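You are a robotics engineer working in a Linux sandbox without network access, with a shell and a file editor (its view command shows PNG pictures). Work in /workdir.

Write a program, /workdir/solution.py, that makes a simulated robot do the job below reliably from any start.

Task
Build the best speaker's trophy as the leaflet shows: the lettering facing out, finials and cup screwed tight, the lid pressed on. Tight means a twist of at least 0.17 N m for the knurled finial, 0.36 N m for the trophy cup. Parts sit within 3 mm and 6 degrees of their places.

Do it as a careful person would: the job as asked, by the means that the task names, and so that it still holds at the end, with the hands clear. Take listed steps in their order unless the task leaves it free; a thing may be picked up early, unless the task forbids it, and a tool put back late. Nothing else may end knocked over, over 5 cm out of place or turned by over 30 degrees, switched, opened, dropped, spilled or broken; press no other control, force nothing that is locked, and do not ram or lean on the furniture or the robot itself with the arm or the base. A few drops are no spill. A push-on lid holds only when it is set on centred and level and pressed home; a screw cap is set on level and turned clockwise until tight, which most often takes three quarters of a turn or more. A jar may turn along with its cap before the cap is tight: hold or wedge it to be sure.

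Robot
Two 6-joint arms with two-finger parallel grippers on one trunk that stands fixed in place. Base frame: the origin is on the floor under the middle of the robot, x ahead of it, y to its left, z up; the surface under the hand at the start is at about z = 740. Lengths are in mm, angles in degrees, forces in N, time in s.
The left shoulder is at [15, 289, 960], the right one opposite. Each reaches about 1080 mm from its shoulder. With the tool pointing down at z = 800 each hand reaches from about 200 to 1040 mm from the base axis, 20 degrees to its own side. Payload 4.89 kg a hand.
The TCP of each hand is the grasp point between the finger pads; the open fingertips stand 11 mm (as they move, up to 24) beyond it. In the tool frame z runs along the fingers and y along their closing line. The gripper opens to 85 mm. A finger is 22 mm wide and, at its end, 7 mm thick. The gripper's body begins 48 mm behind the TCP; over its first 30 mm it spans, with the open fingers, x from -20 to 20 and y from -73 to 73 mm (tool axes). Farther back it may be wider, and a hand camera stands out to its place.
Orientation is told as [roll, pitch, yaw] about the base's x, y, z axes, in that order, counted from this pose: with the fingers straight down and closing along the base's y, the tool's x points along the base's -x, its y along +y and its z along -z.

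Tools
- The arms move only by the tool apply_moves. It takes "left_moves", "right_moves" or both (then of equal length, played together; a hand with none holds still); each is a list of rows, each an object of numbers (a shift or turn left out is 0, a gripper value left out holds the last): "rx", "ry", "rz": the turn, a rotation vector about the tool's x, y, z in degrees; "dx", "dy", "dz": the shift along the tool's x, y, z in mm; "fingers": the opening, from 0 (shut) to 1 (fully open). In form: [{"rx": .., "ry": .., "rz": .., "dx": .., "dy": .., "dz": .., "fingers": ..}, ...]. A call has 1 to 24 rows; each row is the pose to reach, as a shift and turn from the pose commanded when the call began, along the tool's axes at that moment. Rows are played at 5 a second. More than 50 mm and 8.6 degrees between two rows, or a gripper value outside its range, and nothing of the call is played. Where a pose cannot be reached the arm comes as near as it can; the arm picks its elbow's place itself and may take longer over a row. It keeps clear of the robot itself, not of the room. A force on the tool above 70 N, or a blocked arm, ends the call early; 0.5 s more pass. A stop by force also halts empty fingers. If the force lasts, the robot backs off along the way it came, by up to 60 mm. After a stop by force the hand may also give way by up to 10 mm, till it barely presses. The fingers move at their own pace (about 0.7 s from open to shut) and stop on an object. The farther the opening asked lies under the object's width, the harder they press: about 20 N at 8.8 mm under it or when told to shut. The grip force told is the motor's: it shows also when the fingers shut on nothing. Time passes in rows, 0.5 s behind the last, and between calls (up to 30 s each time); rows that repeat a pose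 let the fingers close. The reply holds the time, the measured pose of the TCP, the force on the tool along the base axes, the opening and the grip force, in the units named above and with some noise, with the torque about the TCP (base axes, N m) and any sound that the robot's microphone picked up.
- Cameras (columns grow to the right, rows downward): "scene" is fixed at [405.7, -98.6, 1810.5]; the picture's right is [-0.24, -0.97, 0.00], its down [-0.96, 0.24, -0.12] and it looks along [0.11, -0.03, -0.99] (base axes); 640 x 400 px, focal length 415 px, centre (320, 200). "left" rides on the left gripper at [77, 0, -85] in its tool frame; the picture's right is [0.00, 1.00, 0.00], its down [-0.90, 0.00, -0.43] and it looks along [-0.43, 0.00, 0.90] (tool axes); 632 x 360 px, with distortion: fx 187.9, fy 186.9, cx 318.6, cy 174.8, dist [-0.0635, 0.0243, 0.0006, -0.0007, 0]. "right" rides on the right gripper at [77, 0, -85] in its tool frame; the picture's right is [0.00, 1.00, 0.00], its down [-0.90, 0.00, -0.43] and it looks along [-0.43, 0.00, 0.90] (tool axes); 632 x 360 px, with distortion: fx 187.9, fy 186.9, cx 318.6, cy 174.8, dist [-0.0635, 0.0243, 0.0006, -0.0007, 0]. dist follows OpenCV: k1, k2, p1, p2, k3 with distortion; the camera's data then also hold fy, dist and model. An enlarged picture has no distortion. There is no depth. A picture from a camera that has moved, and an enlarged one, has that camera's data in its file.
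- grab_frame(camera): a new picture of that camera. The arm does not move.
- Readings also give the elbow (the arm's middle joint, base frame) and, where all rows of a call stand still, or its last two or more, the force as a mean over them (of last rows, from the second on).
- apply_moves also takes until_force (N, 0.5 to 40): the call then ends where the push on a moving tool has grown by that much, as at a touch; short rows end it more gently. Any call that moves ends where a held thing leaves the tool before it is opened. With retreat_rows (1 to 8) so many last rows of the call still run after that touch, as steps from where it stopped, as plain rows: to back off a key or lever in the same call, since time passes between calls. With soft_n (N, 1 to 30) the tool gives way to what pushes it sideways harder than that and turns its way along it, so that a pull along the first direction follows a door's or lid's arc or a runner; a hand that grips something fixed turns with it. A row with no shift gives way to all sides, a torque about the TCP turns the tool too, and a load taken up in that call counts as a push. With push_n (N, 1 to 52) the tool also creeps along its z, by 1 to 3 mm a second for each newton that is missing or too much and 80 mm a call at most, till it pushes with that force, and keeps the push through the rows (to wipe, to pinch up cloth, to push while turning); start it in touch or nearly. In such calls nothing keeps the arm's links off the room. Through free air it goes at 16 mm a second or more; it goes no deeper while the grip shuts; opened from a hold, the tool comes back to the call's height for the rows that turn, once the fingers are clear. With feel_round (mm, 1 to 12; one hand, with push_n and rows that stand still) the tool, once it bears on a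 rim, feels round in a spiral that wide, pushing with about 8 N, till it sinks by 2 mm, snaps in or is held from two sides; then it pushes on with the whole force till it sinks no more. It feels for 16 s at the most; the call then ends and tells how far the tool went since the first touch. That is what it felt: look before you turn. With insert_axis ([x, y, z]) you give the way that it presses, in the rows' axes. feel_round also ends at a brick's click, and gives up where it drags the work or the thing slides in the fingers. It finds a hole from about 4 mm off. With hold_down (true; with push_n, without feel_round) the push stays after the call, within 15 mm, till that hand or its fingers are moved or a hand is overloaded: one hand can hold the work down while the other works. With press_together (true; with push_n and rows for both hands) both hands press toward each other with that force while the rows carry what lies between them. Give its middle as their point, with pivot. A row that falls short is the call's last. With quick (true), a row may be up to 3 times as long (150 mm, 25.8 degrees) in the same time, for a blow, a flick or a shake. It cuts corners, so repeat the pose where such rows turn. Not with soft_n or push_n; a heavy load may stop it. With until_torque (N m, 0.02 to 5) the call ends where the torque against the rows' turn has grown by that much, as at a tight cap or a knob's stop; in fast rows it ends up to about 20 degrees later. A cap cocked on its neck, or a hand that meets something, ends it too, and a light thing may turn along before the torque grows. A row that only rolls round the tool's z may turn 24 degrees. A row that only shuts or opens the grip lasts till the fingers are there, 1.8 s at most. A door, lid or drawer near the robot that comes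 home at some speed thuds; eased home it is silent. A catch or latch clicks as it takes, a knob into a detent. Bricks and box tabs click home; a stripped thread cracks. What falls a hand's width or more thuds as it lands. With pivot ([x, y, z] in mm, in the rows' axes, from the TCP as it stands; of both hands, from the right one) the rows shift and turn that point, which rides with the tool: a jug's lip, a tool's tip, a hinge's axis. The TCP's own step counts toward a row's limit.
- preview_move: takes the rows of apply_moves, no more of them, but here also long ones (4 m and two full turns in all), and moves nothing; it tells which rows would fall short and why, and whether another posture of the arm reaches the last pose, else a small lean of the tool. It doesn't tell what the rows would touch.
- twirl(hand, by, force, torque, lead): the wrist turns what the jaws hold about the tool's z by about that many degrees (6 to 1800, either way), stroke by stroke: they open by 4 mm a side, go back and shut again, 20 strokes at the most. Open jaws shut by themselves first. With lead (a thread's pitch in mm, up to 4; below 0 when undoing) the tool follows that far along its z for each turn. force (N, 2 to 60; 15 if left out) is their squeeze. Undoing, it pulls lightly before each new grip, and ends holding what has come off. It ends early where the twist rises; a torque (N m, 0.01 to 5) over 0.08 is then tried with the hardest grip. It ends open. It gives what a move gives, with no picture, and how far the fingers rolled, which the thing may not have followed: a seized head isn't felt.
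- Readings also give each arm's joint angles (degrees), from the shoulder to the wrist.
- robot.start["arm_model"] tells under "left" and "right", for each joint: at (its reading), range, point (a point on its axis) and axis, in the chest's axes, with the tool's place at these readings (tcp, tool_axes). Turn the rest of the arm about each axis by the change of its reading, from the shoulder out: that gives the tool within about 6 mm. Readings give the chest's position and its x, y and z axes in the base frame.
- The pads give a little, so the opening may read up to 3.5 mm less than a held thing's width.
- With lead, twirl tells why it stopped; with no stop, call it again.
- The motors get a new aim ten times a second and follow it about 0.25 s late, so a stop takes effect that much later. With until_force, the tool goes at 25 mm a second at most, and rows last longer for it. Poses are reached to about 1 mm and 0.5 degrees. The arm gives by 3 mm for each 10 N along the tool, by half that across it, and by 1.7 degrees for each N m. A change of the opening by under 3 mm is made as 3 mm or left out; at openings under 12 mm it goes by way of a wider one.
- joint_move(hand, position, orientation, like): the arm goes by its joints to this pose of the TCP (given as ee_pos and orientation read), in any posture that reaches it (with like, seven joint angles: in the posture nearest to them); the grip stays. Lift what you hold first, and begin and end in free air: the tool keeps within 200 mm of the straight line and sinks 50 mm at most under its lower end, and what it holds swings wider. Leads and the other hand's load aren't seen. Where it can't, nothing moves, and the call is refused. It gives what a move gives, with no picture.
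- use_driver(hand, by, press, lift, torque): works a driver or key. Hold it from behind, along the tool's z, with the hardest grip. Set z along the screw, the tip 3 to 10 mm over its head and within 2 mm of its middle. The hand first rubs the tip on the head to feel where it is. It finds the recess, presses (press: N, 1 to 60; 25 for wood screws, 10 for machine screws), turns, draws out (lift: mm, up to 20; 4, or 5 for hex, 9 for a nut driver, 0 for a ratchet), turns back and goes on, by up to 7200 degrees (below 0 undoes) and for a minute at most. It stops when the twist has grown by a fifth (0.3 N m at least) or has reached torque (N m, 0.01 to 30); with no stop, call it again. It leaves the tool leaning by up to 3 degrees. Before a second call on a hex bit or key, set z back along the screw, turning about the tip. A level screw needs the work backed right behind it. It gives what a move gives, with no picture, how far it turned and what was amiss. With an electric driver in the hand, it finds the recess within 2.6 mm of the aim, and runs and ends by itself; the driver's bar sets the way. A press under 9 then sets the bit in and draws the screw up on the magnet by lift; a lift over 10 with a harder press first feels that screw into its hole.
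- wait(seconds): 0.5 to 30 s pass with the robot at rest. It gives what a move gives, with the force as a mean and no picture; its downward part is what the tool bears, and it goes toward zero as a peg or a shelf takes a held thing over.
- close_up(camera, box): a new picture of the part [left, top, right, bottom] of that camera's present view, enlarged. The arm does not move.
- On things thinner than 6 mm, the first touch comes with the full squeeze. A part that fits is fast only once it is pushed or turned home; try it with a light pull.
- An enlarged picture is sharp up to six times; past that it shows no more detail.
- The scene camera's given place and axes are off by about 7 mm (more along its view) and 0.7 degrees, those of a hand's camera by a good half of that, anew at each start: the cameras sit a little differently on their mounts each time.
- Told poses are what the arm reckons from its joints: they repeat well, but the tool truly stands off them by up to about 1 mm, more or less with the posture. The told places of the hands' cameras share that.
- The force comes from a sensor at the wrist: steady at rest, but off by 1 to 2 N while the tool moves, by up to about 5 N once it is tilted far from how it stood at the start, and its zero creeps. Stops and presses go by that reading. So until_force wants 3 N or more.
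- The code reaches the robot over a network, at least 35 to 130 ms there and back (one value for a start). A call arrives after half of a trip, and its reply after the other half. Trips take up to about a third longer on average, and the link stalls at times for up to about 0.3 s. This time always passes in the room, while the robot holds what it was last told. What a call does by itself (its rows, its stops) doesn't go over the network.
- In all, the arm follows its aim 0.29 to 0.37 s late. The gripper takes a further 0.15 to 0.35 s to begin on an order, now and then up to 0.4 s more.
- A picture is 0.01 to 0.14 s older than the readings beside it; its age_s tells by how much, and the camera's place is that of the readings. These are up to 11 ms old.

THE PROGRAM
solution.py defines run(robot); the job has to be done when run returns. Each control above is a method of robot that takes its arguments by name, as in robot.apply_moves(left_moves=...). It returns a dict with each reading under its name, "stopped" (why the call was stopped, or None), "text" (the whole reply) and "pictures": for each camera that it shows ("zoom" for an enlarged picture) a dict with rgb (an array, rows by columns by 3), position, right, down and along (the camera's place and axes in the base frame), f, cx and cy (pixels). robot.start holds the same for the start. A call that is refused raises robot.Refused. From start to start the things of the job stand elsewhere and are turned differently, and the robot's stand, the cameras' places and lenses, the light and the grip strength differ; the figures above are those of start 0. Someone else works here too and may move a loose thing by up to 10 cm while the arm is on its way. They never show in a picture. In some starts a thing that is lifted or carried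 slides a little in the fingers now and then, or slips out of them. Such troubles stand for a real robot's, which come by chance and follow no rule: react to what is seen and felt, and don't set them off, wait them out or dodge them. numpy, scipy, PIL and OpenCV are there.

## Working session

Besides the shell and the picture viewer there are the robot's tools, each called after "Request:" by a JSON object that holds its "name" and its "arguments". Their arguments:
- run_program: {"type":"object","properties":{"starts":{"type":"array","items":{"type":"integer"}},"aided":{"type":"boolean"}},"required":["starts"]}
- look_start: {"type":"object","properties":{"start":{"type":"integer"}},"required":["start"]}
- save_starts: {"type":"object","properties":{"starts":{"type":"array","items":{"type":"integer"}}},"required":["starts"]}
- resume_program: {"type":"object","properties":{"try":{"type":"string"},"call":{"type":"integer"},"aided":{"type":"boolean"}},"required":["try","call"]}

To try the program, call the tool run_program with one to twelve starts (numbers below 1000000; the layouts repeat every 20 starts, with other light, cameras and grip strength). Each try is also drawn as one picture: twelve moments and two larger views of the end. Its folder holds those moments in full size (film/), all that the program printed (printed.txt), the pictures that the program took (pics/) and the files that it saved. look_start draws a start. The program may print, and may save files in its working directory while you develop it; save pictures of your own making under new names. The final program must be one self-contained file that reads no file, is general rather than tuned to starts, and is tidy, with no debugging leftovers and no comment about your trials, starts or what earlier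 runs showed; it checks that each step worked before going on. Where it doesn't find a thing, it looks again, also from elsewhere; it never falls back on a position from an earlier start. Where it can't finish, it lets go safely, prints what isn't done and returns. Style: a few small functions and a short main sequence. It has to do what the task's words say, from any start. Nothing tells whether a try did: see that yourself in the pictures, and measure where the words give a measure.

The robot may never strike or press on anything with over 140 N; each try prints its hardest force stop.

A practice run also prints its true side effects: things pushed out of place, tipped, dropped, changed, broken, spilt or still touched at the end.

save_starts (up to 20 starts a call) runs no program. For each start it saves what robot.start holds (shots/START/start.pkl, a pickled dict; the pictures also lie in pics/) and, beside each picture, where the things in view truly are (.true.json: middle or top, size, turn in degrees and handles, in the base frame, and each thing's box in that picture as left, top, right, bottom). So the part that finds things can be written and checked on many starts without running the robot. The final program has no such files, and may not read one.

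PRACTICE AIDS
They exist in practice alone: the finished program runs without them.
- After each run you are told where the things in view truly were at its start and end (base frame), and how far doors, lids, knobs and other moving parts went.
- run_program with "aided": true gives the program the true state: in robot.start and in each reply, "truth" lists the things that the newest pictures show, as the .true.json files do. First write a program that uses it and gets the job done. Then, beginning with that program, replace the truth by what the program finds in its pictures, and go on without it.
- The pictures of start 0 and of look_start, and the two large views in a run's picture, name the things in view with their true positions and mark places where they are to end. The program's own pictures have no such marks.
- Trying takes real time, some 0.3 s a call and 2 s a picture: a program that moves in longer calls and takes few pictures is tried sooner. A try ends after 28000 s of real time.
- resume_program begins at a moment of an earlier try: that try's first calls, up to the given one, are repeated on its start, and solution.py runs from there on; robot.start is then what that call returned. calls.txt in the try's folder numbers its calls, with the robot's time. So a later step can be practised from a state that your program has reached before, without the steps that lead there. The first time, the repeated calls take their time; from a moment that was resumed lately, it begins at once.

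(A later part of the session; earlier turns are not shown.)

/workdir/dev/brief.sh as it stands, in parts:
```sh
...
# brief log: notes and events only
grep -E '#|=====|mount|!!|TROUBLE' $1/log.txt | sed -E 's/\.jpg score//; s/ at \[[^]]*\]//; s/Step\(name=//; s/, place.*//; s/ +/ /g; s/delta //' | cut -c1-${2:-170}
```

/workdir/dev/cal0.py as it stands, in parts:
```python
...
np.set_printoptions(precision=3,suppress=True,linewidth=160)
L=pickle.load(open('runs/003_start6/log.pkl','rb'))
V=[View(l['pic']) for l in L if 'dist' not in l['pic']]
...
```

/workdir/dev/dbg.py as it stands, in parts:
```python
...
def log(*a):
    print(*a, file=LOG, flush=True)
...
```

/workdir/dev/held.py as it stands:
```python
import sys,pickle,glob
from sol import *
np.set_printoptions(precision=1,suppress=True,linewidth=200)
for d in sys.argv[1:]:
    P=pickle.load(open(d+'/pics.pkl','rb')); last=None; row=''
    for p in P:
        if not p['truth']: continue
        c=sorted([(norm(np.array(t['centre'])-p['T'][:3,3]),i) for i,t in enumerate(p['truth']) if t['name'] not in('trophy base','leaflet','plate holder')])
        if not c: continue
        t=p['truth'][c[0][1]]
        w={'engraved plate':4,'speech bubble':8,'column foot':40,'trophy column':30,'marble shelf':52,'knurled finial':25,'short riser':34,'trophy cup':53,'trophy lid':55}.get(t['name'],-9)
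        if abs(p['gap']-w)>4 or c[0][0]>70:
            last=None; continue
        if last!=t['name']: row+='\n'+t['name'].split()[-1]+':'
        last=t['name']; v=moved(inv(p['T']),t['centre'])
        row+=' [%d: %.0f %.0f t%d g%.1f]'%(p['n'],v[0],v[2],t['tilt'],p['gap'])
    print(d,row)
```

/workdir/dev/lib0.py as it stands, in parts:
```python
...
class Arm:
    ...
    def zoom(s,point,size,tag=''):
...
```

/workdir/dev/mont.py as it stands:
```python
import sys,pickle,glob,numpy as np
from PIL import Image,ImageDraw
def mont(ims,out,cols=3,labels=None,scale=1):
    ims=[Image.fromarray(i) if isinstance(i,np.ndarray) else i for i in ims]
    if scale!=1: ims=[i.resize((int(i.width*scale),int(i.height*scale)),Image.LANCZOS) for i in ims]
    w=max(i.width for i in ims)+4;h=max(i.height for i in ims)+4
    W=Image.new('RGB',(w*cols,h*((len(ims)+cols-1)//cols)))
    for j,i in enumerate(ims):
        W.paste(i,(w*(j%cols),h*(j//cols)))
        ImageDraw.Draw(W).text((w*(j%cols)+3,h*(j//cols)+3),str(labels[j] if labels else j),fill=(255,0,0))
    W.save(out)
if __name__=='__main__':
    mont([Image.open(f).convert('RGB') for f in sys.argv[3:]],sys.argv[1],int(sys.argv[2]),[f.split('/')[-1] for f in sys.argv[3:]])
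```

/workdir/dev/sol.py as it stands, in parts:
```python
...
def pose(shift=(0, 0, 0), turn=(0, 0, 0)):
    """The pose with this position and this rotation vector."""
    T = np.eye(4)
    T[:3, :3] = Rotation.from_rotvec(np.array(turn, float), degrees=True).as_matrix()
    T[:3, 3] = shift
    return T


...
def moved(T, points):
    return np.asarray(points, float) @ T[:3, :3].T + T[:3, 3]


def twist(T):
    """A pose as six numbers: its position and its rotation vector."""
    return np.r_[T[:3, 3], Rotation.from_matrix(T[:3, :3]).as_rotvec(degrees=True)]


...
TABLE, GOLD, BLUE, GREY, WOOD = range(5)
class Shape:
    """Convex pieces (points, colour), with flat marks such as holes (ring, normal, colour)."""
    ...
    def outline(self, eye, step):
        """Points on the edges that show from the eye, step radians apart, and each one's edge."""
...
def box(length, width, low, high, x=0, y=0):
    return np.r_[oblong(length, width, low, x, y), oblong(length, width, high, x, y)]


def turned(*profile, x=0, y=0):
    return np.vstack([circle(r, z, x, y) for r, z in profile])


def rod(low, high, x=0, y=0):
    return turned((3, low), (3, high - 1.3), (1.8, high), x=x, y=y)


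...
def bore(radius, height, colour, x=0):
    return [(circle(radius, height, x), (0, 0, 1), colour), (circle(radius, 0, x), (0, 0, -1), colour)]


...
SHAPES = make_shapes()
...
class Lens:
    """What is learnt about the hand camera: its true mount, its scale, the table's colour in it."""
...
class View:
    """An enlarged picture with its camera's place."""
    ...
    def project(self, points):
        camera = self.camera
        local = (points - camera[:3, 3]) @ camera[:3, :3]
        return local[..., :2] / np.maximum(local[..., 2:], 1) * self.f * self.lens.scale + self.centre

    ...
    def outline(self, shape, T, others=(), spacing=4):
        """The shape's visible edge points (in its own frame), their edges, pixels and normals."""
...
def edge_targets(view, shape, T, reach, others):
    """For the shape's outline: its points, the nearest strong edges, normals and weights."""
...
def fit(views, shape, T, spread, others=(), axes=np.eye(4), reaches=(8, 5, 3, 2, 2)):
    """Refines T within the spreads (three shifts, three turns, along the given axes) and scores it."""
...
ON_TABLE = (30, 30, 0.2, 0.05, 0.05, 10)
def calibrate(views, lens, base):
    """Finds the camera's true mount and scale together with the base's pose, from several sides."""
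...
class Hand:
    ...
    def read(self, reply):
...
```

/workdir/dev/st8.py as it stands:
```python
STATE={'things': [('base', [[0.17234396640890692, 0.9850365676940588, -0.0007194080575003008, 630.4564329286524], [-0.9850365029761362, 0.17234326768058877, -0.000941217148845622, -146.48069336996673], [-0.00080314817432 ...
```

```bash
cd /workdir; grep -v -E 'g(3[3-9]|85)\.[0-9]/0' runs/010_start20/log.txt | sed -E 's/\.jpg score//; s/ at \[[^]]*\]//; s/Step\(name=//; s/, place.*//; s/ +/ /g; s/delta //' | awk '/turned/{printf " [%s]", $3; next} {printf "\n%s", $0}' | cut -c1-190
```

```text
t267.0 642.6 -143.8 919.0 -80.3 -0.4 0.2 g66.7/0 F 0.0 -0.3 -0.4 Q 0.07 0.00 -0.03 j94 
===== 'finial'
t272.8 677.4 -384.4 802.6 -1.0 -0.1 0.0 g46.7/0 F 0.0 -0.5 0.5 Q 0.09 0.00 0.00 j-8 
t273.9 677.4 -384.5 802.8 -1.0 -0.1 0.0 g46.7/0 F -0.2 -0.1 0.8 Q 0.02 -0.03 0.00 j-8 
 # n001_sight_finial 0.90 [ 1.23 -0.69 -0.04 0. -0. 2.77]
t275.5 678.1 -385.6 798.0 1.6 -0.1 -0.0 g46.7/0 F -0.1 -0.1 0.6 Q 0.02 0.01 -0.01 j-11 
t277.7 677.6 -385.0 767.1 2.1 -0.1 0.0 g46.7/0 F -0.1 -0.3 0.4 Q 0.05 0.00 -0.01 j-11 
t280.0 677.6 -385.1 767.0 2.1 -0.1 0.0 g24.4/32 F 0.0 -0.2 0.2 Q 0.03 0.00 -0.01 j-11 
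t281.1 677.6 -385.1 767.0 2.1 -0.1 0.0 g24.4/32 F -0.2 -0.3 0.7 Q 0.06 -0.02 -0.01 j-11 
t282.7 677.4 -385.0 797.0 2.1 -0.1 0.0 g24.4/32 F 0.6 0.0 -0.3 Q 0.01 0.09 -0.02 j-11 
t284.4 677.5 -385.0 797.1 2.1 -0.1 0.0 g24.4/32 F 0.5 -0.3 -0.1 Q 0.05 0.08 -0.02 j-11 
t289.1 638.0 -123.1 953.8 115.6 -0.3 -0.1 g24.4/32 F -0.2 -0.1 -0.2 Q 0.03 -0.03 -0.01 j-100 
t290.7 632.3 -89.5 924.6 130.3 0.0 -0.1 g24.4/32 F 0.3 -0.3 -0.1 Q 0.04 0.06 0.00 j-112 
t291.9 632.4 -89.6 924.6 130.3 0.0 -0.1 g24.4/32 F 0.3 -0.3 0.1 Q 0.05 0.06 0.00 j-112 
 # n002_heldtight_finial 0.72 [-0.61 0.49 -0.38 0.03 -0.01 0. ]
t293.2 632.4 -89.6 924.6 130.3 0.0 -0.1 g24.4/32 F -0.3 -0.6 0.0 Q 0.08 -0.03 -0.01 j-112 
 # n003_trophy_base 0.90 [-0.55 0.54 0.13 0.02 -0. 0.24]
t295.5 633.5 -90.2 903.4 130.8 -0.1 -0.5 g24.4/32 F -0.1 -0.2 0.4 Q 0.05 -0.02 0.01 j-113 
t298.3 633.4 -90.2 890.8 130.8 0.1 0.0 g24.4/32 F 0.3 0.3 0.6 Q -0.04 0.04 0.00 j-113 !! stopped in row 11 TOUCH
 # set on 7.205976815385043
t303.6 633.5 -89.6 889.8 -153.3 0.1 -0.1 g24.4/32 F -0.1 -0.5 3.0 Q 0.07 0.04 0.02 j172  [284]
t315.8 633.9 -89.5 889.2 -152.8 0.1 0.0 g24.9/32 F -0.3 0.1 3.0 Q 0.08 0.06 0.02 j171  [626]
t327.5 633.9 -89.7 888.0 -152.7 -0.0 -0.1 g24.4/32 F 0.2 0.0 2.9 Q 0.01 0.03 0.02 j171  [968]
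t340.2 633.3 -89.9 887.2 -152.4 -0.0 0.0 g24.9/31 F -0.7 -0.2 3.0 Q 0.00 -0.09 0.03 j171  [1310]
t352.6 633.6 -89.6 886.4 -152.7 -0.0 0.0 g24.9/32 F -0.5 -0.2 3.5 Q 0.03 -0.03 0.01 j171  [1651]
t363.6 633.4 -89.7 885.4 -152.8 -0.0 -0.1 g24.4/32 F 0.4 -0.2 3.0 Q -0.04 0.07 0.00 j171  [1993]
t372.7 633.4 -89.7 884.9 33.4 -0.2 0.0 g24.4/32 F 0.0 -0.5 -0.3 Q 0.05 0.01 -0.15 j-15 !! stopped in row 10 the torque grew by the amount asked [2149]
t374.1 633.4 -89.6 884.9 31.7 -0.1 0.0 g24.4/32 F 0.3 -0.5 0.3 Q 0.10 0.01 0.27 j-14 
t375.5 633.5 -89.7 884.9 28.6 -0.1 -0.0 g24.4/32 F 0.5 0.1 0.1 Q -0.05 0.01 0.30 j-10 
t376.9 633.5 -89.7 884.9 25.9 -0.1 -0.0 g24.4/32 F 0.4 -0.7 0.3 Q -0.01 0.07 0.29 j-8 
t378.3 633.5 -89.7 884.9 22.8 -0.1 0.0 g24.4/32 F 0.1 -0.6 0.1 Q 0.17 0.04 0.22 j-5 
t379.7 633.5 -89.7 884.9 19.8 -0.2 -0.0 g24.9/32 F -0.1 -0.9 0.6 Q -0.05 0.01 0.20 j-2 
t381.1 633.4 -89.7 884.9 16.7 -0.2 -0.0 g24.9/32 F 0.4 0.4 -0.1 Q -0.04 0.01 0.26 j2 
t382.6 633.5 -90.0 884.8 13.7 -0.2 0.0 g24.9/32 F 0.6 -0.2 0.2 Q -0.02 0.04 0.19 j5 
t383.9 633.5 -90.0 884.8 10.6 -0.2 0.0 g24.9/32 F 0.5 -0.7 0.2 Q 0.21 0.08 0.12 j8 
t385.4 633.5 -90.0 884.8 7.5 -0.2 0.0 g24.9/32 F -0.1 0.0 0.5 Q -0.05 0.00 0.13 j11 
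t386.8 633.5 -90.0 884.8 4.6 -0.2 -0.0 g24.9/31 F 0.0 0.0 0.4 Q 0.06 0.01 0.09 j14 
t388.2 633.4 -90.0 884.8 1.4 -0.2 -0.0 g24.4/32 F 0.3 -0.4 0.4 Q 0.21 0.09 -0.03 j17 
t389.6 633.4 -90.0 884.8 -1.6 -0.2 -0.0 g24.4/32 F -0.2 -0.2 0.2 Q 0.00 -0.07 0.15 j20 
t391.0 633.4 -90.0 884.8 -4.3 -0.2 0.0 g24.4/31 F 0.2 -0.2 0.6 Q 0.01 0.01 0.27 j22 
t392.4 633.4 -90.0 884.8 -7.1 -0.2 -0.0 g24.4/32 F -0.7 -0.4 1.0 Q 0.05 0.03 0.28 j25 
===== 'finial'
t402.2 499.1 -414.0 803.4 -0.9 -0.0 0.0 g47.6/0 F 0.4 -0.4 0.6 Q 0.07 0.07 -0.01 j-16 
t403.3 499.2 -414.0 803.5 -0.9 -0.0 0.0 g47.6/0 F 0.2 -0.1 0.3 Q 0.03 0.03 -0.01 j-16 
 # n004_sight_finial 0.91 [-1.09 -0.89 -0.03 -0. -0. 2.19]
t404.9 499.0 -416.0 797.3 1.2 -0.0 0.0 g47.6/0 F 0.1 -0.2 1.0 Q 0.05 0.02 -0.01 j-18 
t407.1 499.2 -415.5 767.3 1.2 -0.0 0.0 g47.6/0 F 0.4 0.0 0.6 Q 0.02 0.06 0.00 j-18 
t408.7 499.2 -415.5 767.3 1.2 -0.0 0.0 g24.1/32 F 0.3 -0.2 0.7 Q 0.02 0.06 0.01 j-18 
t409.8 499.2 -415.5 767.3 1.2 -0.0 0.0 g24.1/32 F 0.3 -0.2 0.9 Q 0.01 0.06 0.01 j-18 
t411.4 499.1 -414.7 797.9 1.2 -0.0 0.0 g24.1/32 F 0.2 0.1 -0.4 Q 0.00 0.04 -0.02 j-18 
t413.1 499.2 -414.7 797.9 1.2 -0.0 0.0 g24.1/32 F 0.1 0.1 -0.6 Q -0.01 0.01 -0.03 j-18 
t417.9 634.5 -221.9 954.3 115.9 -0.0 -0.3 g24.1/32 F -0.2 -0.3 0.0 Q 0.05 -0.03 -0.02 j-110 
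t419.5 652.2 -198.2 924.0 129.9 -0.1 0.2 g24.1/32 F 0.0 -0.4 0.1 Q 0.05 0.01 -0.02 j-122 
t420.6 652.1 -198.3 924.0 129.9 -0.1 0.2 g24.1/32 F 0.1 -0.1 0.4 Q 0.01 0.02 -0.01 j-122 
 # n005_heldtight_finial 0.81 [-0.04 0.61 -0.41 -0.02 -0.03 0. ]
t422.0 652.1 -198.3 924.0 129.9 -0.1 0.2 g24.1/32 F 0.2 0.3 0.4 Q -0.03 0.04 -0.01 j-122 
 # n006_trophy_base 0.79 [ 0.04 0.21 0.09 -0. -0.04 -0.15]
t424.2 651.4 -196.5 904.4 130.4 -0.2 -0.2 g24.1/32 F 0.1 -0.3 0.5 Q 0.05 0.02 -0.01 j-122 
t427.0 651.7 -198.0 891.2 129.9 -0.2 -0.1 g24.1/32 F 0.1 -0.2 1.1 Q -0.01 0.07 -0.03 j-122 !! stopped in row 11 TOUCH
 # set on 7.253588592864503
t432.8 651.7 -198.3 890.5 -162.7 0.1 0.0 g24.1/32 F -2.3 -4.0 3.7 Q -0.02 0.05 0.01 j171  [292]
t443.8 652.0 -198.1 889.8 -162.8 -0.1 0.2 g24.9/31 F 1.1 -2.9 2.9 Q 0.01 0.03 0.01 j171  [635]
t457.9 652.3 -198.0 889.0 -163.0 -0.0 -0.1 g24.4/32 F 0.3 -0.1 3.3 Q -0.03 0.04 0.02 j171  [977]
t470.2 652.3 -198.1 888.2 -162.6 0.1 0.1 g24.9/31 F 0.3 0.2 3.0 Q -0.01 0.05 0.01 j171  [1320]
t481.9 652.3 -197.9 887.1 -162.7 0.1 0.0 g24.9/32 F 0.0 0.0 3.0 Q -0.01 0.02 0.01 j171  [1662]
t495.2 651.8 -198.1 886.4 -162.9 -0.1 0.0 g24.4/32 F 0.1 -0.3 3.4 Q 0.00 0.01 0.01 j171  [2004]
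t503.8 652.0 -198.1 886.6 35.4 0.1 0.0 g24.9/32 F 0.7 0.2 0.3 Q -0.04 0.03 -0.09 j-27 !! stopped in row 8 the torque grew by the amount asked [2148]
t504.9 652.0 -198.1 886.6 36.2 0.1 -0.1 g24.9/32 F 0.2 0.8 0.0 Q -0.16 -0.01 0.00 j-28 
===== 'riser'
t532.2 650.6 -293.8 834.2 95.0 -0.2 -0.2 g56.3/0 F 0.6 0.1 0.6 Q 0.00 0.09 -0.01 j-96 
t533.5 649.4 -294.2 796.5 95.0 0.3 -0.1 g56.3/0 F 0.2 0.1 0.9 Q -0.01 0.04 0.00 j-96 
t534.5 649.5 -294.2 796.6 95.0 0.2 -0.1 g56.3/0 F 0.3 0.0 0.9 Q 0.01 0.04 -0.01 j-96 
 # n007_sight_riser 0.87 [ 0.64 -0.12 -0.15 -0. -0.01 1.92]
t536.0 649.9 -295.2 792.2 96.8 0.2 0.2 g56.3/0 F 0.0 0.0 1.0 Q 0.01 0.01 -0.01 j-98 
t538.0 650.3 -293.5 767.9 96.8 -0.3 0.1 g56.3/0 F 0.6 0.1 0.9 Q -0.01 0.10 0.00 j-97 
t540.3 650.4 -294.0 768.0 96.8 -0.3 0.1 g32.8/32 F 0.4 -0.3 0.8 Q 0.04 0.08 -0.01 j-98 
t541.4 650.4 -294.0 768.0 96.8 -0.3 0.1 g32.8/32 F 0.4 0.1 0.8 Q 0.00 0.08 -0.01 j-97 
t543.0 650.3 -294.3 798.0 96.8 -0.3 0.1 g32.8/31 F 0.4 0.2 -0.3 Q -0.01 0.07 -0.03 j-98 
t544.6 650.3 -294.3 798.0 96.8 -0.3 0.1 g32.8/31 F 0.5 0.1 -0.2 Q 0.01 0.10 -0.03 j-98 
t549.0 643.2 -143.9 944.9 10.2 -0.2 -0.0 g32.8/31 F 0.3 0.2 0.6 Q -0.02 0.06 0.00 j3 
t550.1 643.2 -143.9 944.8 10.2 -0.2 -0.0 g32.8/32 F 0.5 -0.2 0.5 Q 0.04 0.07 0.00 j3 
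 # n008_heldtight_riser 0.23 [ 0.28 -0.66 -0.03 0.01 0.01 -0. ]
t551.5 643.2 -143.9 944.8 10.2 -0.2 -0.0 g32.8/31 F 0.0 -0.3 0.5 Q 0.05 0.02 -0.01 j3 
 # n009_trophy_base 0.79 [ 0.55 0.15 0.23 -0.02 -0. -0.2 ]
t553.7 643.0 -144.5 923.0 9.7 -0.2 0.0 g32.8/31 F 0.3 -0.2 0.6 Q 0.04 0.07 -0.01 j4 
t555.9 644.6 -144.9 914.6 9.7 -0.3 0.5 g32.8/31 F 0.2 -0.2 0.8 Q 0.04 0.04 0.00 j3 
t557.2 644.1 -144.1 913.0 9.7 -0.3 0.6 g32.8/31 F -0.8 0.8 1.1 Q 0.04 0.14 0.00 j3 !! stopped in row 3 TOUCH
t558.4 644.3 -144.2 913.4 9.7 -0.2 0.1 g32.8/32 F -0.1 0.5 0.8 Q 0.08 0.10 -0.02 j4 !! stopped in row 3 TOUCH
 # seated 28.862153874123464
t559.8 644.6 -145.2 913.7 9.7 -0.2 0.1 g48.1/0 F 0.6 0.0 -0.2 Q 0.00 0.10 -0.01 j4 
t561.1 644.6 -145.2 913.7 9.7 -0.2 0.1 g48.1/0 F 0.5 0.0 -0.1 Q 0.01 0.09 -0.01 j4 
t562.3 644.6 -145.1 973.2 9.7 -0.2 0.1 g48.1/0 F 0.3 -0.2 -0.1 Q 0.04 0.05 -0.03 j4 
===== 'cup'
t567.3 623.6 -506.4 830.6 -18.2 -0.0 0.3 g74.8/0 F 0.4 0.2 1.0 Q -0.01 0.06 0.01 j-4 
t568.4 623.7 -506.4 830.7 -18.2 0.1 0.3 g74.8/0 F 0.0 0.1 1.3 Q 0.00 0.00 0.00 j-4 
 # n010_sight_cup 0.84 [ 0.87 -0.56 -0.19 0. 0. -0.04]
t570.1 624.5 -508.4 825.6 -18.2 -0.4 0.0 g74.8/0 F 0.5 -0.2 0.8 Q 0.03 0.08 0.00 j-4 
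t572.5 624.8 -507.9 793.2 -17.7 0.3 -0.1 g74.8/0 F 0.5 -0.2 1.1 Q 0.03 0.09 -0.01 j-5 
t574.8 624.7 -507.9 793.3 -17.7 0.3 -0.1 g52.8/32 F 0.6 0.1 0.8 Q 0.01 0.08 -0.01 j-5 
t575.9 624.7 -507.9 793.3 -17.7 0.3 -0.1 g52.8/32 F 0.3 0.0 1.0 Q 0.00 0.05 -0.02 j-5 
t577.5 624.8 -507.7 822.9 -17.7 0.3 -0.1 g52.8/32 F -0.1 -0.5 -1.1 Q 0.07 0.00 -0.03 j-5 
t579.1 624.8 -507.7 822.9 -17.7 0.3 -0.1 g52.8/32 F 0.3 -0.4 -1.1 Q 0.06 0.06 -0.03 j-5 
t583.9 638.9 -234.7 983.2 93.0 0.2 -0.2 g52.5/32 F 0.7 -0.6 -0.5 Q 0.10 0.09 -0.01 j-88 
t586.2 642.9 -144.6 969.7 130.3 0.4 0.0 g52.5/31 F -0.1 -0.1 -0.1 Q 0.03 -0.01 0.00 j-117 
t587.3 642.9 -144.6 969.7 130.3 0.4 0.0 g52.5/31 F 0.4 -0.3 -0.1 Q 0.05 0.07 0.00 j-117 
 # n011_heldtight_cup 0.66 [-0.77 0.65 -0.21 0.07 -0.06 0.07]
t588.7 642.9 -144.6 969.7 130.3 0.4 0.0 g52.5/31 F -0.1 -0.2 0.0 Q 0.04 -0.01 0.01 j-117 
 # n012_trophy_base 0.84 [ 0.14 -0.12 0.1 0.02 -0.01 0.08]
t590.9 642.4 -143.8 950.1 130.2 0.3 -0.5 g52.5/32 F 0.4 -0.2 0.1 Q 0.02 0.06 0.00 j-117 
t593.6 642.3 -142.7 936.1 130.2 -0.0 -0.2 g52.5/31 F -1.0 3.0 0.9 Q -0.01 0.11 -0.02 j-117 !! stopped in row 11 TOUCH
 # set on 3.8518259987530428
t599.5 642.0 -143.7 935.3 -157.8 -0.0 -0.2 g52.5/31 F -2.4 -2.0 1.2 Q 0.12 -0.01 0.04 j171  [288]
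t611.8 642.9 -143.1 934.3 -157.7 0.1 0.0 g51.9/32 F 0.5 -0.5 3.7 Q 0.07 0.07 0.03 j171  [630]
t624.5 642.6 -143.2 934.6 -157.3 -0.0 0.1 g51.9/32 F 0.5 0.1 3.4 Q 0.01 0.09 0.05 j171  [972]
t632.1 642.7 -143.3 934.8 -10.9 0.1 0.1 g52.8/32 F 0.6 1.7 0.6 Q -0.52 0.02 -0.34 j24 !! stopped in row 7 the torque grew by the amount asked [1079]
t633.5 642.7 -143.2 934.8 -12.0 -0.0 0.1 g52.8/31 F 0.1 -1.2 0.6 Q 0.64 0.01 0.07 j25 
t635.0 642.7 -143.3 934.8 -14.8 -0.0 0.1 g52.8/31 F 1.0 0.5 0.9 Q 0.16 -0.01 0.44 j28 
t636.4 642.7 -143.2 934.8 -17.6 -0.0 0.1 g52.8/31 F 0.2 -1.3 0.4 Q 0.46 0.06 0.30 j31 
t637.8 642.7 -143.2 934.8 -20.1 -0.0 0.1 g52.8/32 F 0.1 -0.3 0.6 Q 0.02 0.01 0.64 j34 
t639.2 642.6 -143.2 934.8 -23.3 -0.0 0.1 g52.5/31 F 0.6 -0.4 0.4 Q 0.02 0.09 0.52 j37 
t640.6 642.7 -143.2 934.9 -26.7 -0.0 0.0 g51.9/30 F 0.5 -0.1 0.7 Q 0.00 0.08 0.38 j40 
t642.0 642.6 -143.2 934.9 -29.2 -0.0 0.0 g51.6/29 F 0.1 0.0 0.7 Q -0.03 0.04 0.59 j43 
t643.4 642.6 -143.2 934.9 -32.0 -0.0 0.0 g51.6/29 F 0.5 0.0 0.2 Q -0.01 0.08 0.71 j45 
t647.6 642.6 -143.2 934.9 -33.3 -0.0 0.0 g67.3/0 F 0.1 0.1 0.3 Q -0.01 0.00 -0.02 j47 
t648.7 642.6 -143.2 934.9 -33.3 -0.0 0.0 g67.3/0 F 0.4 0.0 -0.1 Q 0.01 0.05 -0.01 j47 
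t649.9 642.4 -143.2 994.4 -33.3 -0.0 0.0 g67.3/0 F 0.1 -0.3 0.2 Q 0.05 0.03 -0.03 j47 
t651.0 642.5 -143.2 994.6 -16.4 -0.0 0.0 g67.3/0 F 0.5 0.0 -0.1 Q 0.01 0.08 -0.03 j30 
===== 'lid'
t655.2 561.9 -312.0 834.6 1.1 0.2 0.0 g44.1/0 F -0.3 0.1 0.6 Q -0.02 -0.03 -0.01 j-4 
t656.3 562.0 -312.0 834.8 1.1 0.2 0.0 g44.1/0 F -0.3 0.2 0.6 Q -0.03 -0.04 -0.01 j-4 
 # n013_sight_lid 0.83 [-0.7 -0.88 -0.02 -0.01 -0.01 -1.76]
t657.9 562.7 -313.1 829.7 -1.1 -0.3 -0.2 g44.1/0 F -0.2 0.2 0.6 Q -0.03 -0.01 0.00 j-2 
t660.8 561.9 -313.0 781.7 -0.6 0.1 0.0 g44.1/0 F 0.2 -0.3 0.6 Q 0.04 0.05 -0.01 j-2 
t662.4 561.9 -313.0 781.7 -0.6 0.1 0.0 g20.0/32 F 0.3 -0.1 0.8 Q 0.00 0.06 0.00 j-2 
t663.5 561.9 -313.0 781.7 -0.6 0.1 0.0 g20.0/32 F 0.4 -0.4 0.8 Q 0.05 0.08 -0.01 j-2 
t665.1 562.2 -313.1 811.4 -0.6 0.1 0.0 g20.0/32 F 0.2 0.2 -0.2 Q -0.03 0.03 -0.03 j-2 
t666.8 562.2 -313.1 811.4 -0.6 0.1 0.0 g20.0/32 F 0.0 -0.2 -0.5 Q 0.03 -0.01 -0.02 j-2 
t670.2 641.5 -144.7 1004.3 -4.9 0.0 0.1 g20.0/32 F 0.3 -0.1 0.5 Q 0.01 0.06 -0.01 j18 
t671.3 641.5 -144.9 1004.4 -4.9 0.0 0.1 g20.0/31 F 0.2 -0.6 0.5 Q 0.07 0.05 -0.01 j18 
 # n014_heldtight_lid 0.72 [-0.52 -0.91 -0.37 -0.1 -0.08 0. ]
t672.6 641.5 -144.9 1004.4 -4.9 0.0 0.1 g20.0/32 F 0.4 -0.4 0.5 Q 0.05 0.06 -0.01 j18 
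 # n015_trophy_base 0.77 [-0.28 -0.14 0.07 -0.04 0. -0.27]
t674.9 643.6 -143.1 982.6 -5.3 0.1 0.1 g20.0/32 F 0.1 0.0 0.2 Q 0.00 0.02 -0.03 j19 
t677.0 642.7 -143.3 977.6 -5.5 0.1 0.1 g20.0/32 F 0.5 0.1 1.2 Q 0.00 0.04 -0.02 j19 !! stopped in row 7 TOUCH
 # set on 4.7878248033262025
t678.8 642.7 -143.3 977.5 -5.5 0.1 0.1 g20.0/32 F 0.0 -0.2 4.8 Q 0.02 0.03 -0.02 j19 
t680.6 643.2 -143.1 977.4 -5.5 0.2 0.1 g20.0/32 F -0.4 -0.4 9.2 Q 0.03 0.06 -0.02 j19 
t682.4 643.1 -143.1 977.3 -5.5 0.4 0.2 g20.0/32 F 0.1 0.1 14.9 Q -0.02 0.09 -0.02 j19 
t684.2 642.9 -143.1 976.3 -5.4 0.4 0.1 g20.0/32 F -3.7 -1.7 19.4 Q -0.01 0.08 -0.02 j19 !! heard: snap
t686.0 643.4 -143.2 974.0 -5.4 0.7 0.3 g20.0/32 F -2.0 -1.1 27.3 Q -0.01 0.06 -0.01 j19 
t687.8 643.7 -143.1 970.8 -5.4 0.8 0.3 g20.0/32 F -4.5 -1.7 39.3 Q -0.04 0.16 0.00 j19 
t689.6 643.7 -143.2 970.6 -5.5 0.8 0.2 g20.0/32 F -5.8 -2.3 47.6 Q -0.11 0.28 -0.01 j19 
t690.6 643.7 -143.2 970.6 -5.5 0.8 0.2 g20.0/32 F -3.7 -1.5 35.5 Q -0.05 0.17 0.00 j19 
```

```bash
cd /workdir && awk '/^t(50[3-9]|5[12][0-9])\./' runs/010_start20/log.txt | cut -c1-330; tail -8 runs/010_start20/log.txt | cut -c1-120; python3 dev/held.py runs/010_start20; sed -n '166,172p' runs/010_start20/calls.txt; awk '/^t(30[3-9]|31[0-9]|32[0-9])\./' runs/010_start20/log.txt | cut -c1-100; cd runs/010_start20; python3 ../../dev/mont.py ../../tmp/a.png 3 n008* n011* n012* n014* $(ls pics/*zoom.png | tail -2)
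```

```text
t503.8 652.0 -198.1 886.6 35.4 0.1 0.0 g24.9/32 F 0.7 0.2 0.3 Q -0.04 0.03 -0.09 j-27 !! stopped in row 8 the torque grew by the amount asked
t504.9 652.0 -198.1 886.6 36.2 0.1 -0.1 g24.9/32 F 0.2 0.8 0.0 Q -0.16 -0.01 0.00 j-28 
t521.5 652.0 -198.1 886.5 29.6 -0.0 -0.1 g37.7/0 F 0.5 -0.1 0.3 Q 0.02 0.09 -0.02 j-21 !! fingers rolled: 48.0 | strokes: 2 | stopped: the twist at the wrist rose to the torque asked for
t522.5 652.0 -198.1 886.5 29.6 -0.0 -0.1 g37.7/0 F 0.6 0.1 0.4 Q -0.01 0.09 -0.01 j-21 
t523.6 652.0 -198.1 886.5 29.6 -0.0 -0.1 g37.7/0 F 0.2 0.2 0.5 Q -0.02 0.04 -0.02 j-21 
t524.8 651.9 -198.2 946.9 29.6 0.1 -0.1 g37.7/0 F -0.1 -0.1 0.1 Q 0.02 0.00 -0.02 j-21 
t526.2 652.0 -198.1 946.8 -21.5 -0.0 -0.1 g37.7/0 F 0.1 -0.3 0.1 Q 0.04 0.02 -0.02 j30 
t693.3 643.7 -143.1 970.7 -5.5 0.8 0.2 g36.5/0 F 0.4 0.0 0.8 Q 0.00 0.08 -0.02 j19 
t694.4 643.7 -143.1 970.7 -5.5 0.8 0.2 g36.5/0 F 0.5 0.2 0.6 Q -0.03 0.08 -0.02 j19 
t695.6 643.7 -143.3 1013.8 -5.4 0.4 0.0 g36.5/0 F 0.3 0.4 0.0 Q -0.04 0.06 -0.03 j19 
t697.8 644.0 -144.1 1074.0 -5.4 -0.0 0.1 g85.3/0 F 0.0 0.2 0.1 Q -0.02 0.01 -0.04 j19 
t701.0 601.4 15.7 1049.1 -79.9 25.1 0.1 g85.3/0 F -0.2 -0.8 0.7 Q 0.17 -0.02 0.02 j118 
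t702.1 601.5 15.7 1049.2 -79.8 25.1 0.1 g85.3/0 F -0.4 -0.8 0.6 Q 0.15 -0.04 0.02 j118 
t705.5 467.4 -145.4 1048.9 -0.2 25.0 0.3 g85.3/0 F 1.6 -0.2 -0.7 Q 0.00 0.16 -0.01 j21 
t706.6 467.3 -145.4 1048.7 -0.3 25.0 0.3 g85.3/0 F 1.2 -0.2 -0.5 Q -0.01 0.12 -0.01 j21 
runs/010_start20 
finial: [1: -1 14 t0 g24.4] [2: -1 14 t0 g24.4]
finial: [4: 0 14 t0 g24.1] [5: 0 14 t0 g24.1]
riser: [7: 0 13 t0 g32.8] [8: 0 13 t0 g32.8]
cup: [10: 1 25 t0 g52.5] [11: 1 25 t0 g52.5]
166 272.8 s apply_moves
167 273.9 s wait
168 274.0 s close_up
169 275.5 s apply_moves
170 277.7 s apply_moves
171 280.0 s apply_moves
172 281.1 s wait
t303.6 633.5 -89.6 889.8 -153.3 0.1 -0.1 g24.4/32 F -0.1 -0.5 3.0 Q 0.07 0.04 0.02 j172 
t308.0 633.7 -89.4 889.9 189.3 -0.2 0.0 g35.7/0 F 0.3 -0.2 0.3 Q 0.04 0.04 -0.01 j-171 
t315.8 633.9 -89.5 889.2 -152.8 0.1 0.0 g24.9/32 F -0.3 0.1 3.0 Q 0.08 0.06 0.02 j171 
t320.2 633.6 -89.6 889.1 189.4 -0.0 -0.1 g34.8/0 F -0.4 0.1 0.1 Q -0.01 -0.05 -0.02 j-171 
t327.5 633.9 -89.7 888.0 -152.7 -0.0 -0.1 g24.4/32 F 0.2 0.0 2.9 Q 0.01 0.03 0.02 j171 
```

View /workdir/tmp/a.png

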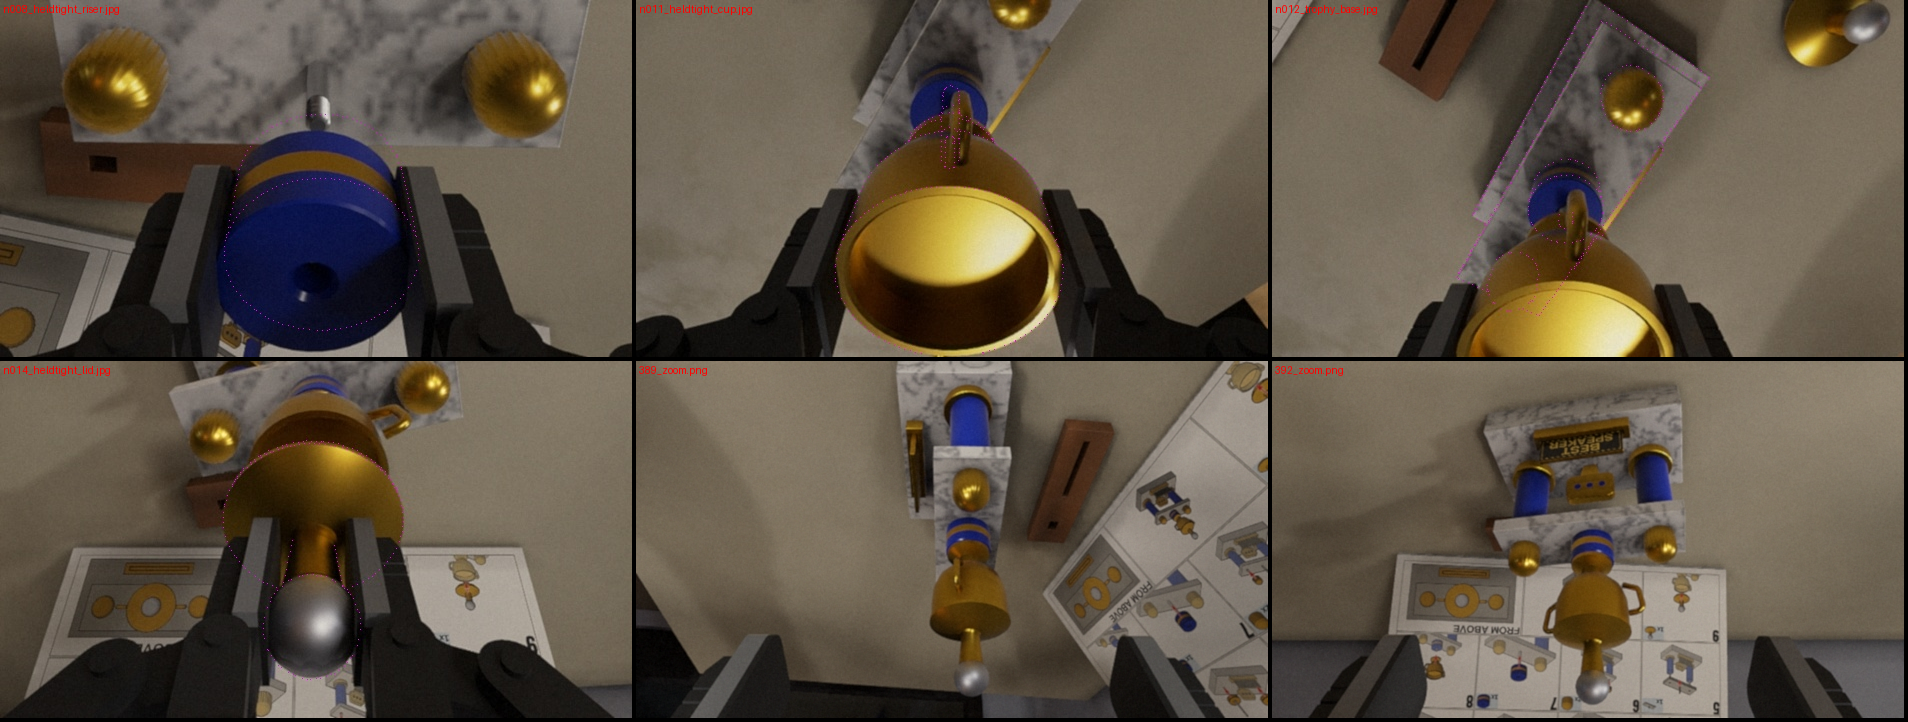

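```bash
cd /workdir && cat > dev/load.py <<'EOF'
import pickle,glob,sys,time
from sol import *
from mont import mont
from PIL import Image
np.set_printoptions(precision=2,suppress=True,linewidth=220)
NAMES = {'trophy base':'base','plate holder':'holder','column foot':'foot','trophy column':'column','marble shelf':'shelf','short riser':'riser','knurled finial':'finial','trophy cup':'cup','trophy lid':'lid','engraved plate':'plate','speech bubble':'bubble'}
def load(d,tint=None):
    P=pickle.load(open(d+'/pics.pkl','rb')); F=sorted(glob.glob(d+'/pics/*zoom.png'),key=lambda f:int(f.split('/')[-1].split('_')[0]))[-len(P):]
    for p,f in zip(P,F): p['file']=f
    return P
def view(p,lens):
    return View(dict(p['pic'],rgb=np.array(Image.open(p['file']).convert('RGB'))),lens)
def lens_of(P,cal=True):
    lens=Lens(); view(P[0],lens)
    if cal: lens.mount,lens.scale=P[-1]['mount'],P[-1]['scale']
    return lens
def truth(p):
    return [(NAMES[t['name']],pose(t['centre'][:2]+[t['foot_top_z'][0]],(0,0,t['yaw'])),t) for t in p['truth'] if t['name'] in NAMES]
def draw(v,items,scale=1):
    im=np.clip(v.rgb,0,255).astype(np.uint8)
    im=cv2.resize(im,None,fx=scale,fy=scale,interpolation=cv2.INTER_CUBIC)
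    for shape,T,*o in items:
        for u,w in v.outline(shape,T,o[0] if o else (),4)[2]:
            im[int((w+.5)*scale),int((u+.5)*scale)]=(255,0,255)
    return im
EOF
cat > dev/t1.py <<'EOF'
from load import *
# free-height fits of parts on the table, to check the shapes' dimensions
D=pickle.load(open('runs/004_start6/log.pkl','rb'))
print(type(D), [ (l['tag']) for l in (D if isinstance(D,list) else D['log'])])
print(np.load('tmp/cal6.npy'))
EOF
python3 dev/t1.py; cat dev/dims2.py | head -30
```

```text
<class 'list'> ['trophy cup', 'trophy cup', 'trophy cup', 'trophy cup', 'knurled finial', 'knurled finial', 'knurled finial', 'column foot', 'column foot', 'column foot', 'trophy lid', 'trophy lid', 'trophy lid', 'trophy column', 'trophy column', 'trophy column', 'engraved plate', 'engraved plate', 'engraved plate', 'engraved plate', 'engraved plate', 'speech bubble', 'speech bubble', 'speech bubble', 'speech bubble', 'plate holder', 'plate holder', 'plate holder', 'short riser', 'short riser', 'marble shelf', 'marble shelf', 'marble shelf', 'marble shelf']
[  2.86   2.2    9.63  -0.1    0.2   -0.31 767.51  -0.42  -0.67]
from dims import *
V=load('004_start6'); out=[]
def shelf(d):
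    W,D,h,hx,hr,sz,sr=d
    return Shape([box(W,D,0,h),lathe((sr,h),(sr,sz-1.3),(sr-1.2,sz))],[(circle(hr,h,s*hx),UP) for s in(1,-1)])
sh,T=fitdims(V[30:34],shelf,[150,52,10,55,3.75,45,3],[725,199,740,-161]); out+=[draw(V[i],sh,T,1.5) for i in (30,32)]
def ring(d):
    r,h,r1,r2=d
    return Shape([lathe((r,0),(r,h))],[(circle(r1,h),UP),(circle(r2,h-1),UP)])
sh,T=fitdims(V[7:10],ring,[20,10,4.5,3.4],[446,-285,740,0]); out+=[draw(V[9],sh,T,1.5)]
sh,T=fitdims(V[13:16],ring,[15,68,4.5,3.4],[590,-237,740,0]); out+=[draw(V[15],sh,T,1.5)]
sh,T=fitdims(V[28:30],ring,[17,22,4.5,3.4],[528,34,740,0]); out+=[draw(V[28],sh,T,1.5)]
def bub(w,t,z0,z1,r):
    a=np.radians(np.arange(0,91,15))
    return np.array([[sx*(w/2-r+r*np.cos(b)),sy*t/2,zz+sz*r*np.sin(b)] for b in a for sx in(1,-1) for sy in(1,-1) for zz,sz in((z0+r,-1),(z1-r,1))])
def holder(d):
    W,D,h,px,py,pw,pt,pz,bx,by,bw,bt,b0,b1,br=d
    return Shape([box(W,D,0,h),box(pw,pt,h,pz,px,py),bub(bw,bt,b0,b1,br)+[bx,by,0]])
sh,T=fitdims(V[16:28],holder,[160,44,16,-32,0,70,4,38,50,.5,44,8,28,58,7],[682,-147,740,-84]); out+=[draw(V[i],sh,T,1.5) for i in (24,25,26)]
mont(out,'tmp/a.png',2)
```

```bash
cd /workdir && cat > dev/t1.py <<'EOF'
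from load import *
P=load('runs/010_start20'); exec(open('dev/st8.py').read())
lens=Lens(); lens.mount,lens.scale,lens.tint=np.array(STATE['mount']),STATE['scale'],np.array(STATE['tint'])
base=[np.array(T) for n,T in STATE['things'] if n=='base'][0]
V=[view(p,lens) for p in P[-2:]]
B,s=fit(V,SHAPES['base'],base,ON_TABLE); print(twist(B),s)
parts=[('shelf',(0,12,106),0),('finial',(-55,12,118),0),('finial',(55,12,118),0),('riser',(0,12,118),0),('cup',(0,12,140),15),('lid',(0,12,191),0),('column',(55,12,38),0),('plate',(0,-33,31),0),('bubble',(0,12,16),0)]
items=[(SHAPES[n],B@pose(p,(0,0,y))) for n,p,y in parts]
for i,(n,p,y) in enumerate(parts):
    T,s=fit(V,*items[i],(1,1,3,.05,.05,3),items[:i]+items[i+1:]+[(SHAPES['base'],B)]); print(n,twist(inv(B)@T),round(s,2))
ims=[draw(v,[(s,T,items[:i]+items[i+1:]) for i,(s,T) in enumerate(items)],3)[100:1050,600:1300] for v in V]
mont(ims,'tmp/a.png',2)
EOF
python3 dev/t1.py
```

```text
[ 631.04 -146.31  740.45    0.08    0.01  -80.41] 0.4751395691792419
shelf [ -0.69  12.09 106.54   0.     0.    -0.24] 0.82
finial [-55.29  12.21 117.94   0.    -0.     0.03] 1.0
finial [ 54.84  12.13 117.49  -0.     0.     0.07] 0.96
riser [ -0.71  12.35 118.8   -0.     0.    -0.17] 0.58
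cup [ -0.71  12.33 140.16  -0.     0.    15.35] 0.77
lid [ -0.78  12.4  191.79  -0.     0.     0.21] 0.7
column [54.42 12.16 37.2  -0.    0.    0.01] 0.92
plate [  0.45 -33.01  30.21  -0.     0.     0.64] 0.62
bubble [ 0.23 12.11 15.86  0.    0.   -0.02] 0.82
```

View /workdir/tmp/a.png

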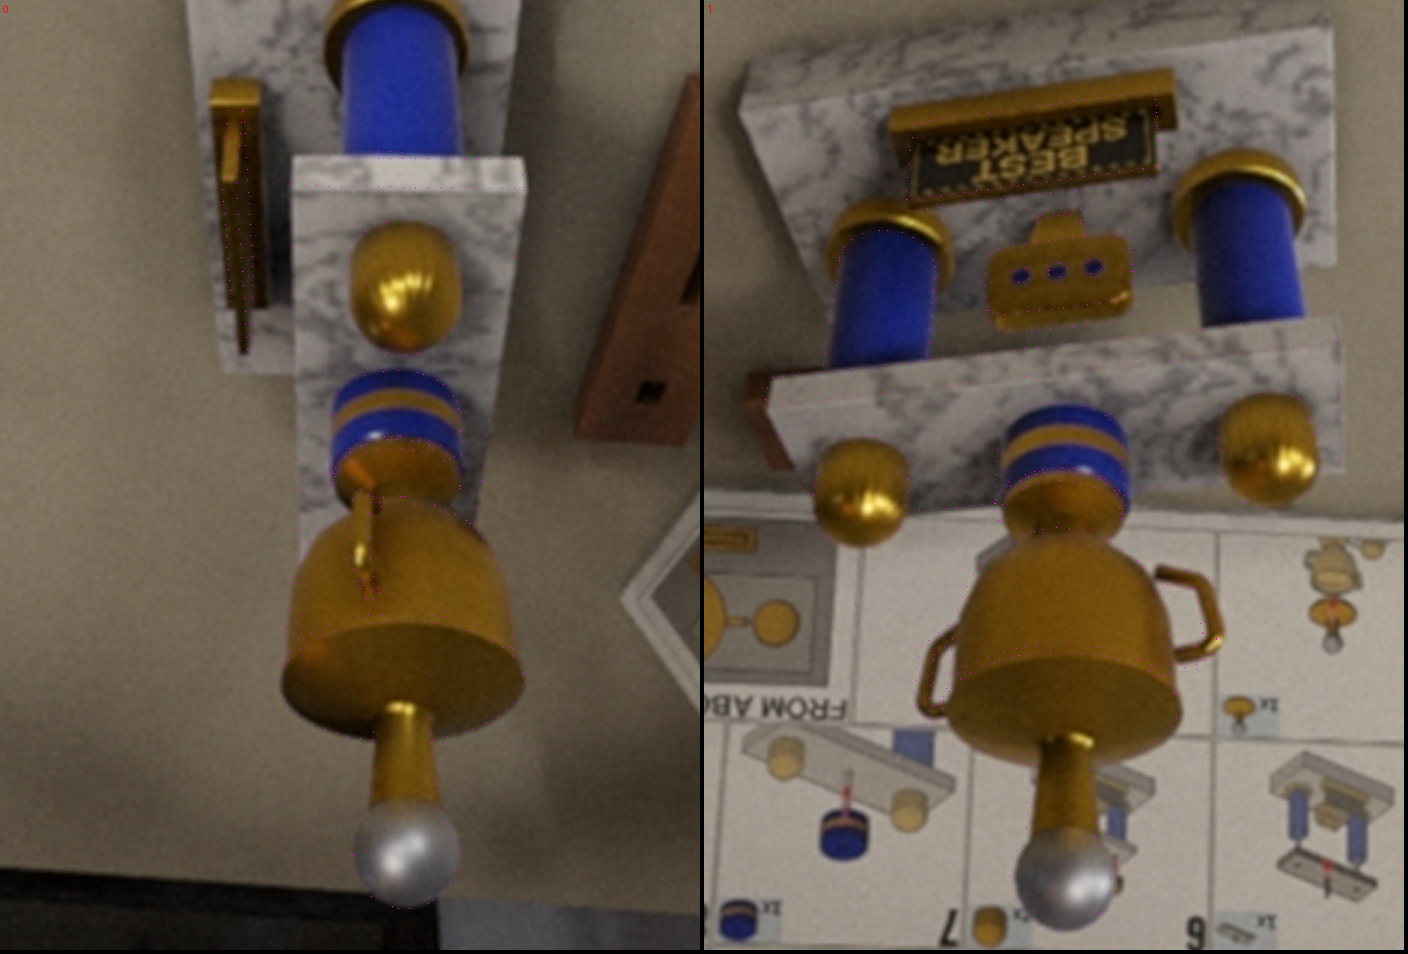

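```bash
cd /workdir && cat > dev/t2.py <<'EOF'
from load import *
D=pickle.load(open('runs/004_start6/log.pkl','rb'))
Bv=pickle.load(open('runs/003_start6/log.pkl','rb'))
import json
tr=pickle.load(open('shots/6/start.pkl','rb'))
lens=Lens(); c=np.load('tmp/cal6.npy'); lens.mount=pose(c[:3],c[3:6]); lens.scale=1+c[8]/100 if 0 else 1
View(D[28]['pic'],lens)
import re
L=[l for l in open('all.txt').read().split('\n')]
b=[l for l in (Bv if isinstance(Bv,list) else Bv['log']) if 'dist' not in l['pic'] and l['pic']['f']>250]
print(len(b))
def fitdims(V,make,d,T,others=()):
    d=np.array(d,float)
    for reach in (5,3,2,2):
        sh=make(d); T=fit(V,sh,T,(5,5,.5,.05,.05,3),others,reaches=(reach,)*2)[0]
        # coordinate descent on the dimensions
        def cost(d):
            sh=make(d); c=0;n=0
            for v in V:
                pts,pix,nr,w=edge_targets(v,sh,T,reach,others); m=((v.project(moved(T,pts))-pix)*nr).sum(1)
                c+=(w*np.exp(-m*m/2/(reach/2.5)**2)).sum(); n+=len(w)
            return -c/n
        for i in range(len(d)):
            ds=np.array([-1,-.5,-.2,0,.2,.5,1])*reach/4; e=np.eye(len(d))[i]
            d=d+e*ds[np.argmin([cost(d+e*x) for x in ds])]
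    print(d,twist(T)); return make(d),T
V=[View(l['pic'],lens) for l in D]
start=json.load(open(glob.glob('shots/6/pics/*scene.true.json')[0])) if glob.glob('shots/6/pics/*scene.true.json') else None
T0=pose((0,0,0))
bt=[t for t in (start if isinstance(start,list) else start['things']) if t['name']=='trophy base'][0]
B=calibrate([View(l['pic'],lens) for l in b],lens,pose(bt['centre'][:2]+[740],(0,0,bt['yaw'])))
print(twist(lens.mount),lens.scale,twist(B))
out=[]
sh,T=fitdims(V[30:34],lambda d:Shape([(box(d[0],d[1],0,d[2]),GREY),(rod(d[2],d[3]),GREY)],bore(d[4],d[2],GREY,-55)+bore(d[4],d[2],GREY,55)),[150,52,12,45,3.6],pose((725,199,B[2,3]),(0,0,-161))); out+=[draw(V[i],[(sh,T)],1.5) for i in (30,32)]
sh,T=fitdims(V[28:30],lambda d:Shape([(turned((d[0],0),(d[0],d[1])),BLUE),(turned((d[2],d[3]),(d[2],d[4])),GOLD)],bore(d[5],d[1]-.5,BLUE)),[17,21.7,17.2,8,14,3.6],pose((528,34,B[2,3]))); out+=[draw(V[i],[(sh,T)],1.5) for i in (28,29)]
sh,T=fitdims(V[13:16],lambda d:Shape([(turned((d[0],0),(d[0],d[1])),BLUE)],bore(d[2],d[3],BLUE)),[15,67.7,3.6,67],pose((590,-237,B[2,3]))); out+=[draw(V[i],[(sh,T)],1.5) for i in (15,)]
sh,T=fitdims(V[7:10],lambda d:Shape([(turned((d[0],0),(d[0],d[1]),(d[2],10)),GOLD)],bore(d[3],10,GOLD)),[20,9.2,19.2,4.4],pose((446,-285,B[2,3]))); out+=[draw(V[i],[(sh,T)],1.5) for i in (9,)]
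mont(out,'tmp/a.png',2)
EOF
python3 dev/t2.py
```

```text
32
[ 3.12  1.49  7.77 -0.29  0.15 -0.16] 0.9970722392281589 [557.02 -92.35 739.6    0.     0.   -88.79]
[149.53  51.27  12.5   44.98   3.75] [ 724.08  198.89  739.45   -0.08    0.12 -160.75]
[16.75 21.85 17.45  8.25 14.15  0.6 ] [526.85  33.52 740.38   0.04   0.01   0.8 ]
[14.75 67.95  0.6  64.  ] [ 588.84 -237.68  740.32   -0.12   -0.04   -4.75]
[20.   9.2 18.7  4.5] [ 445.36 -285.72  740.29   -0.12    0.02    0.4 ]
```

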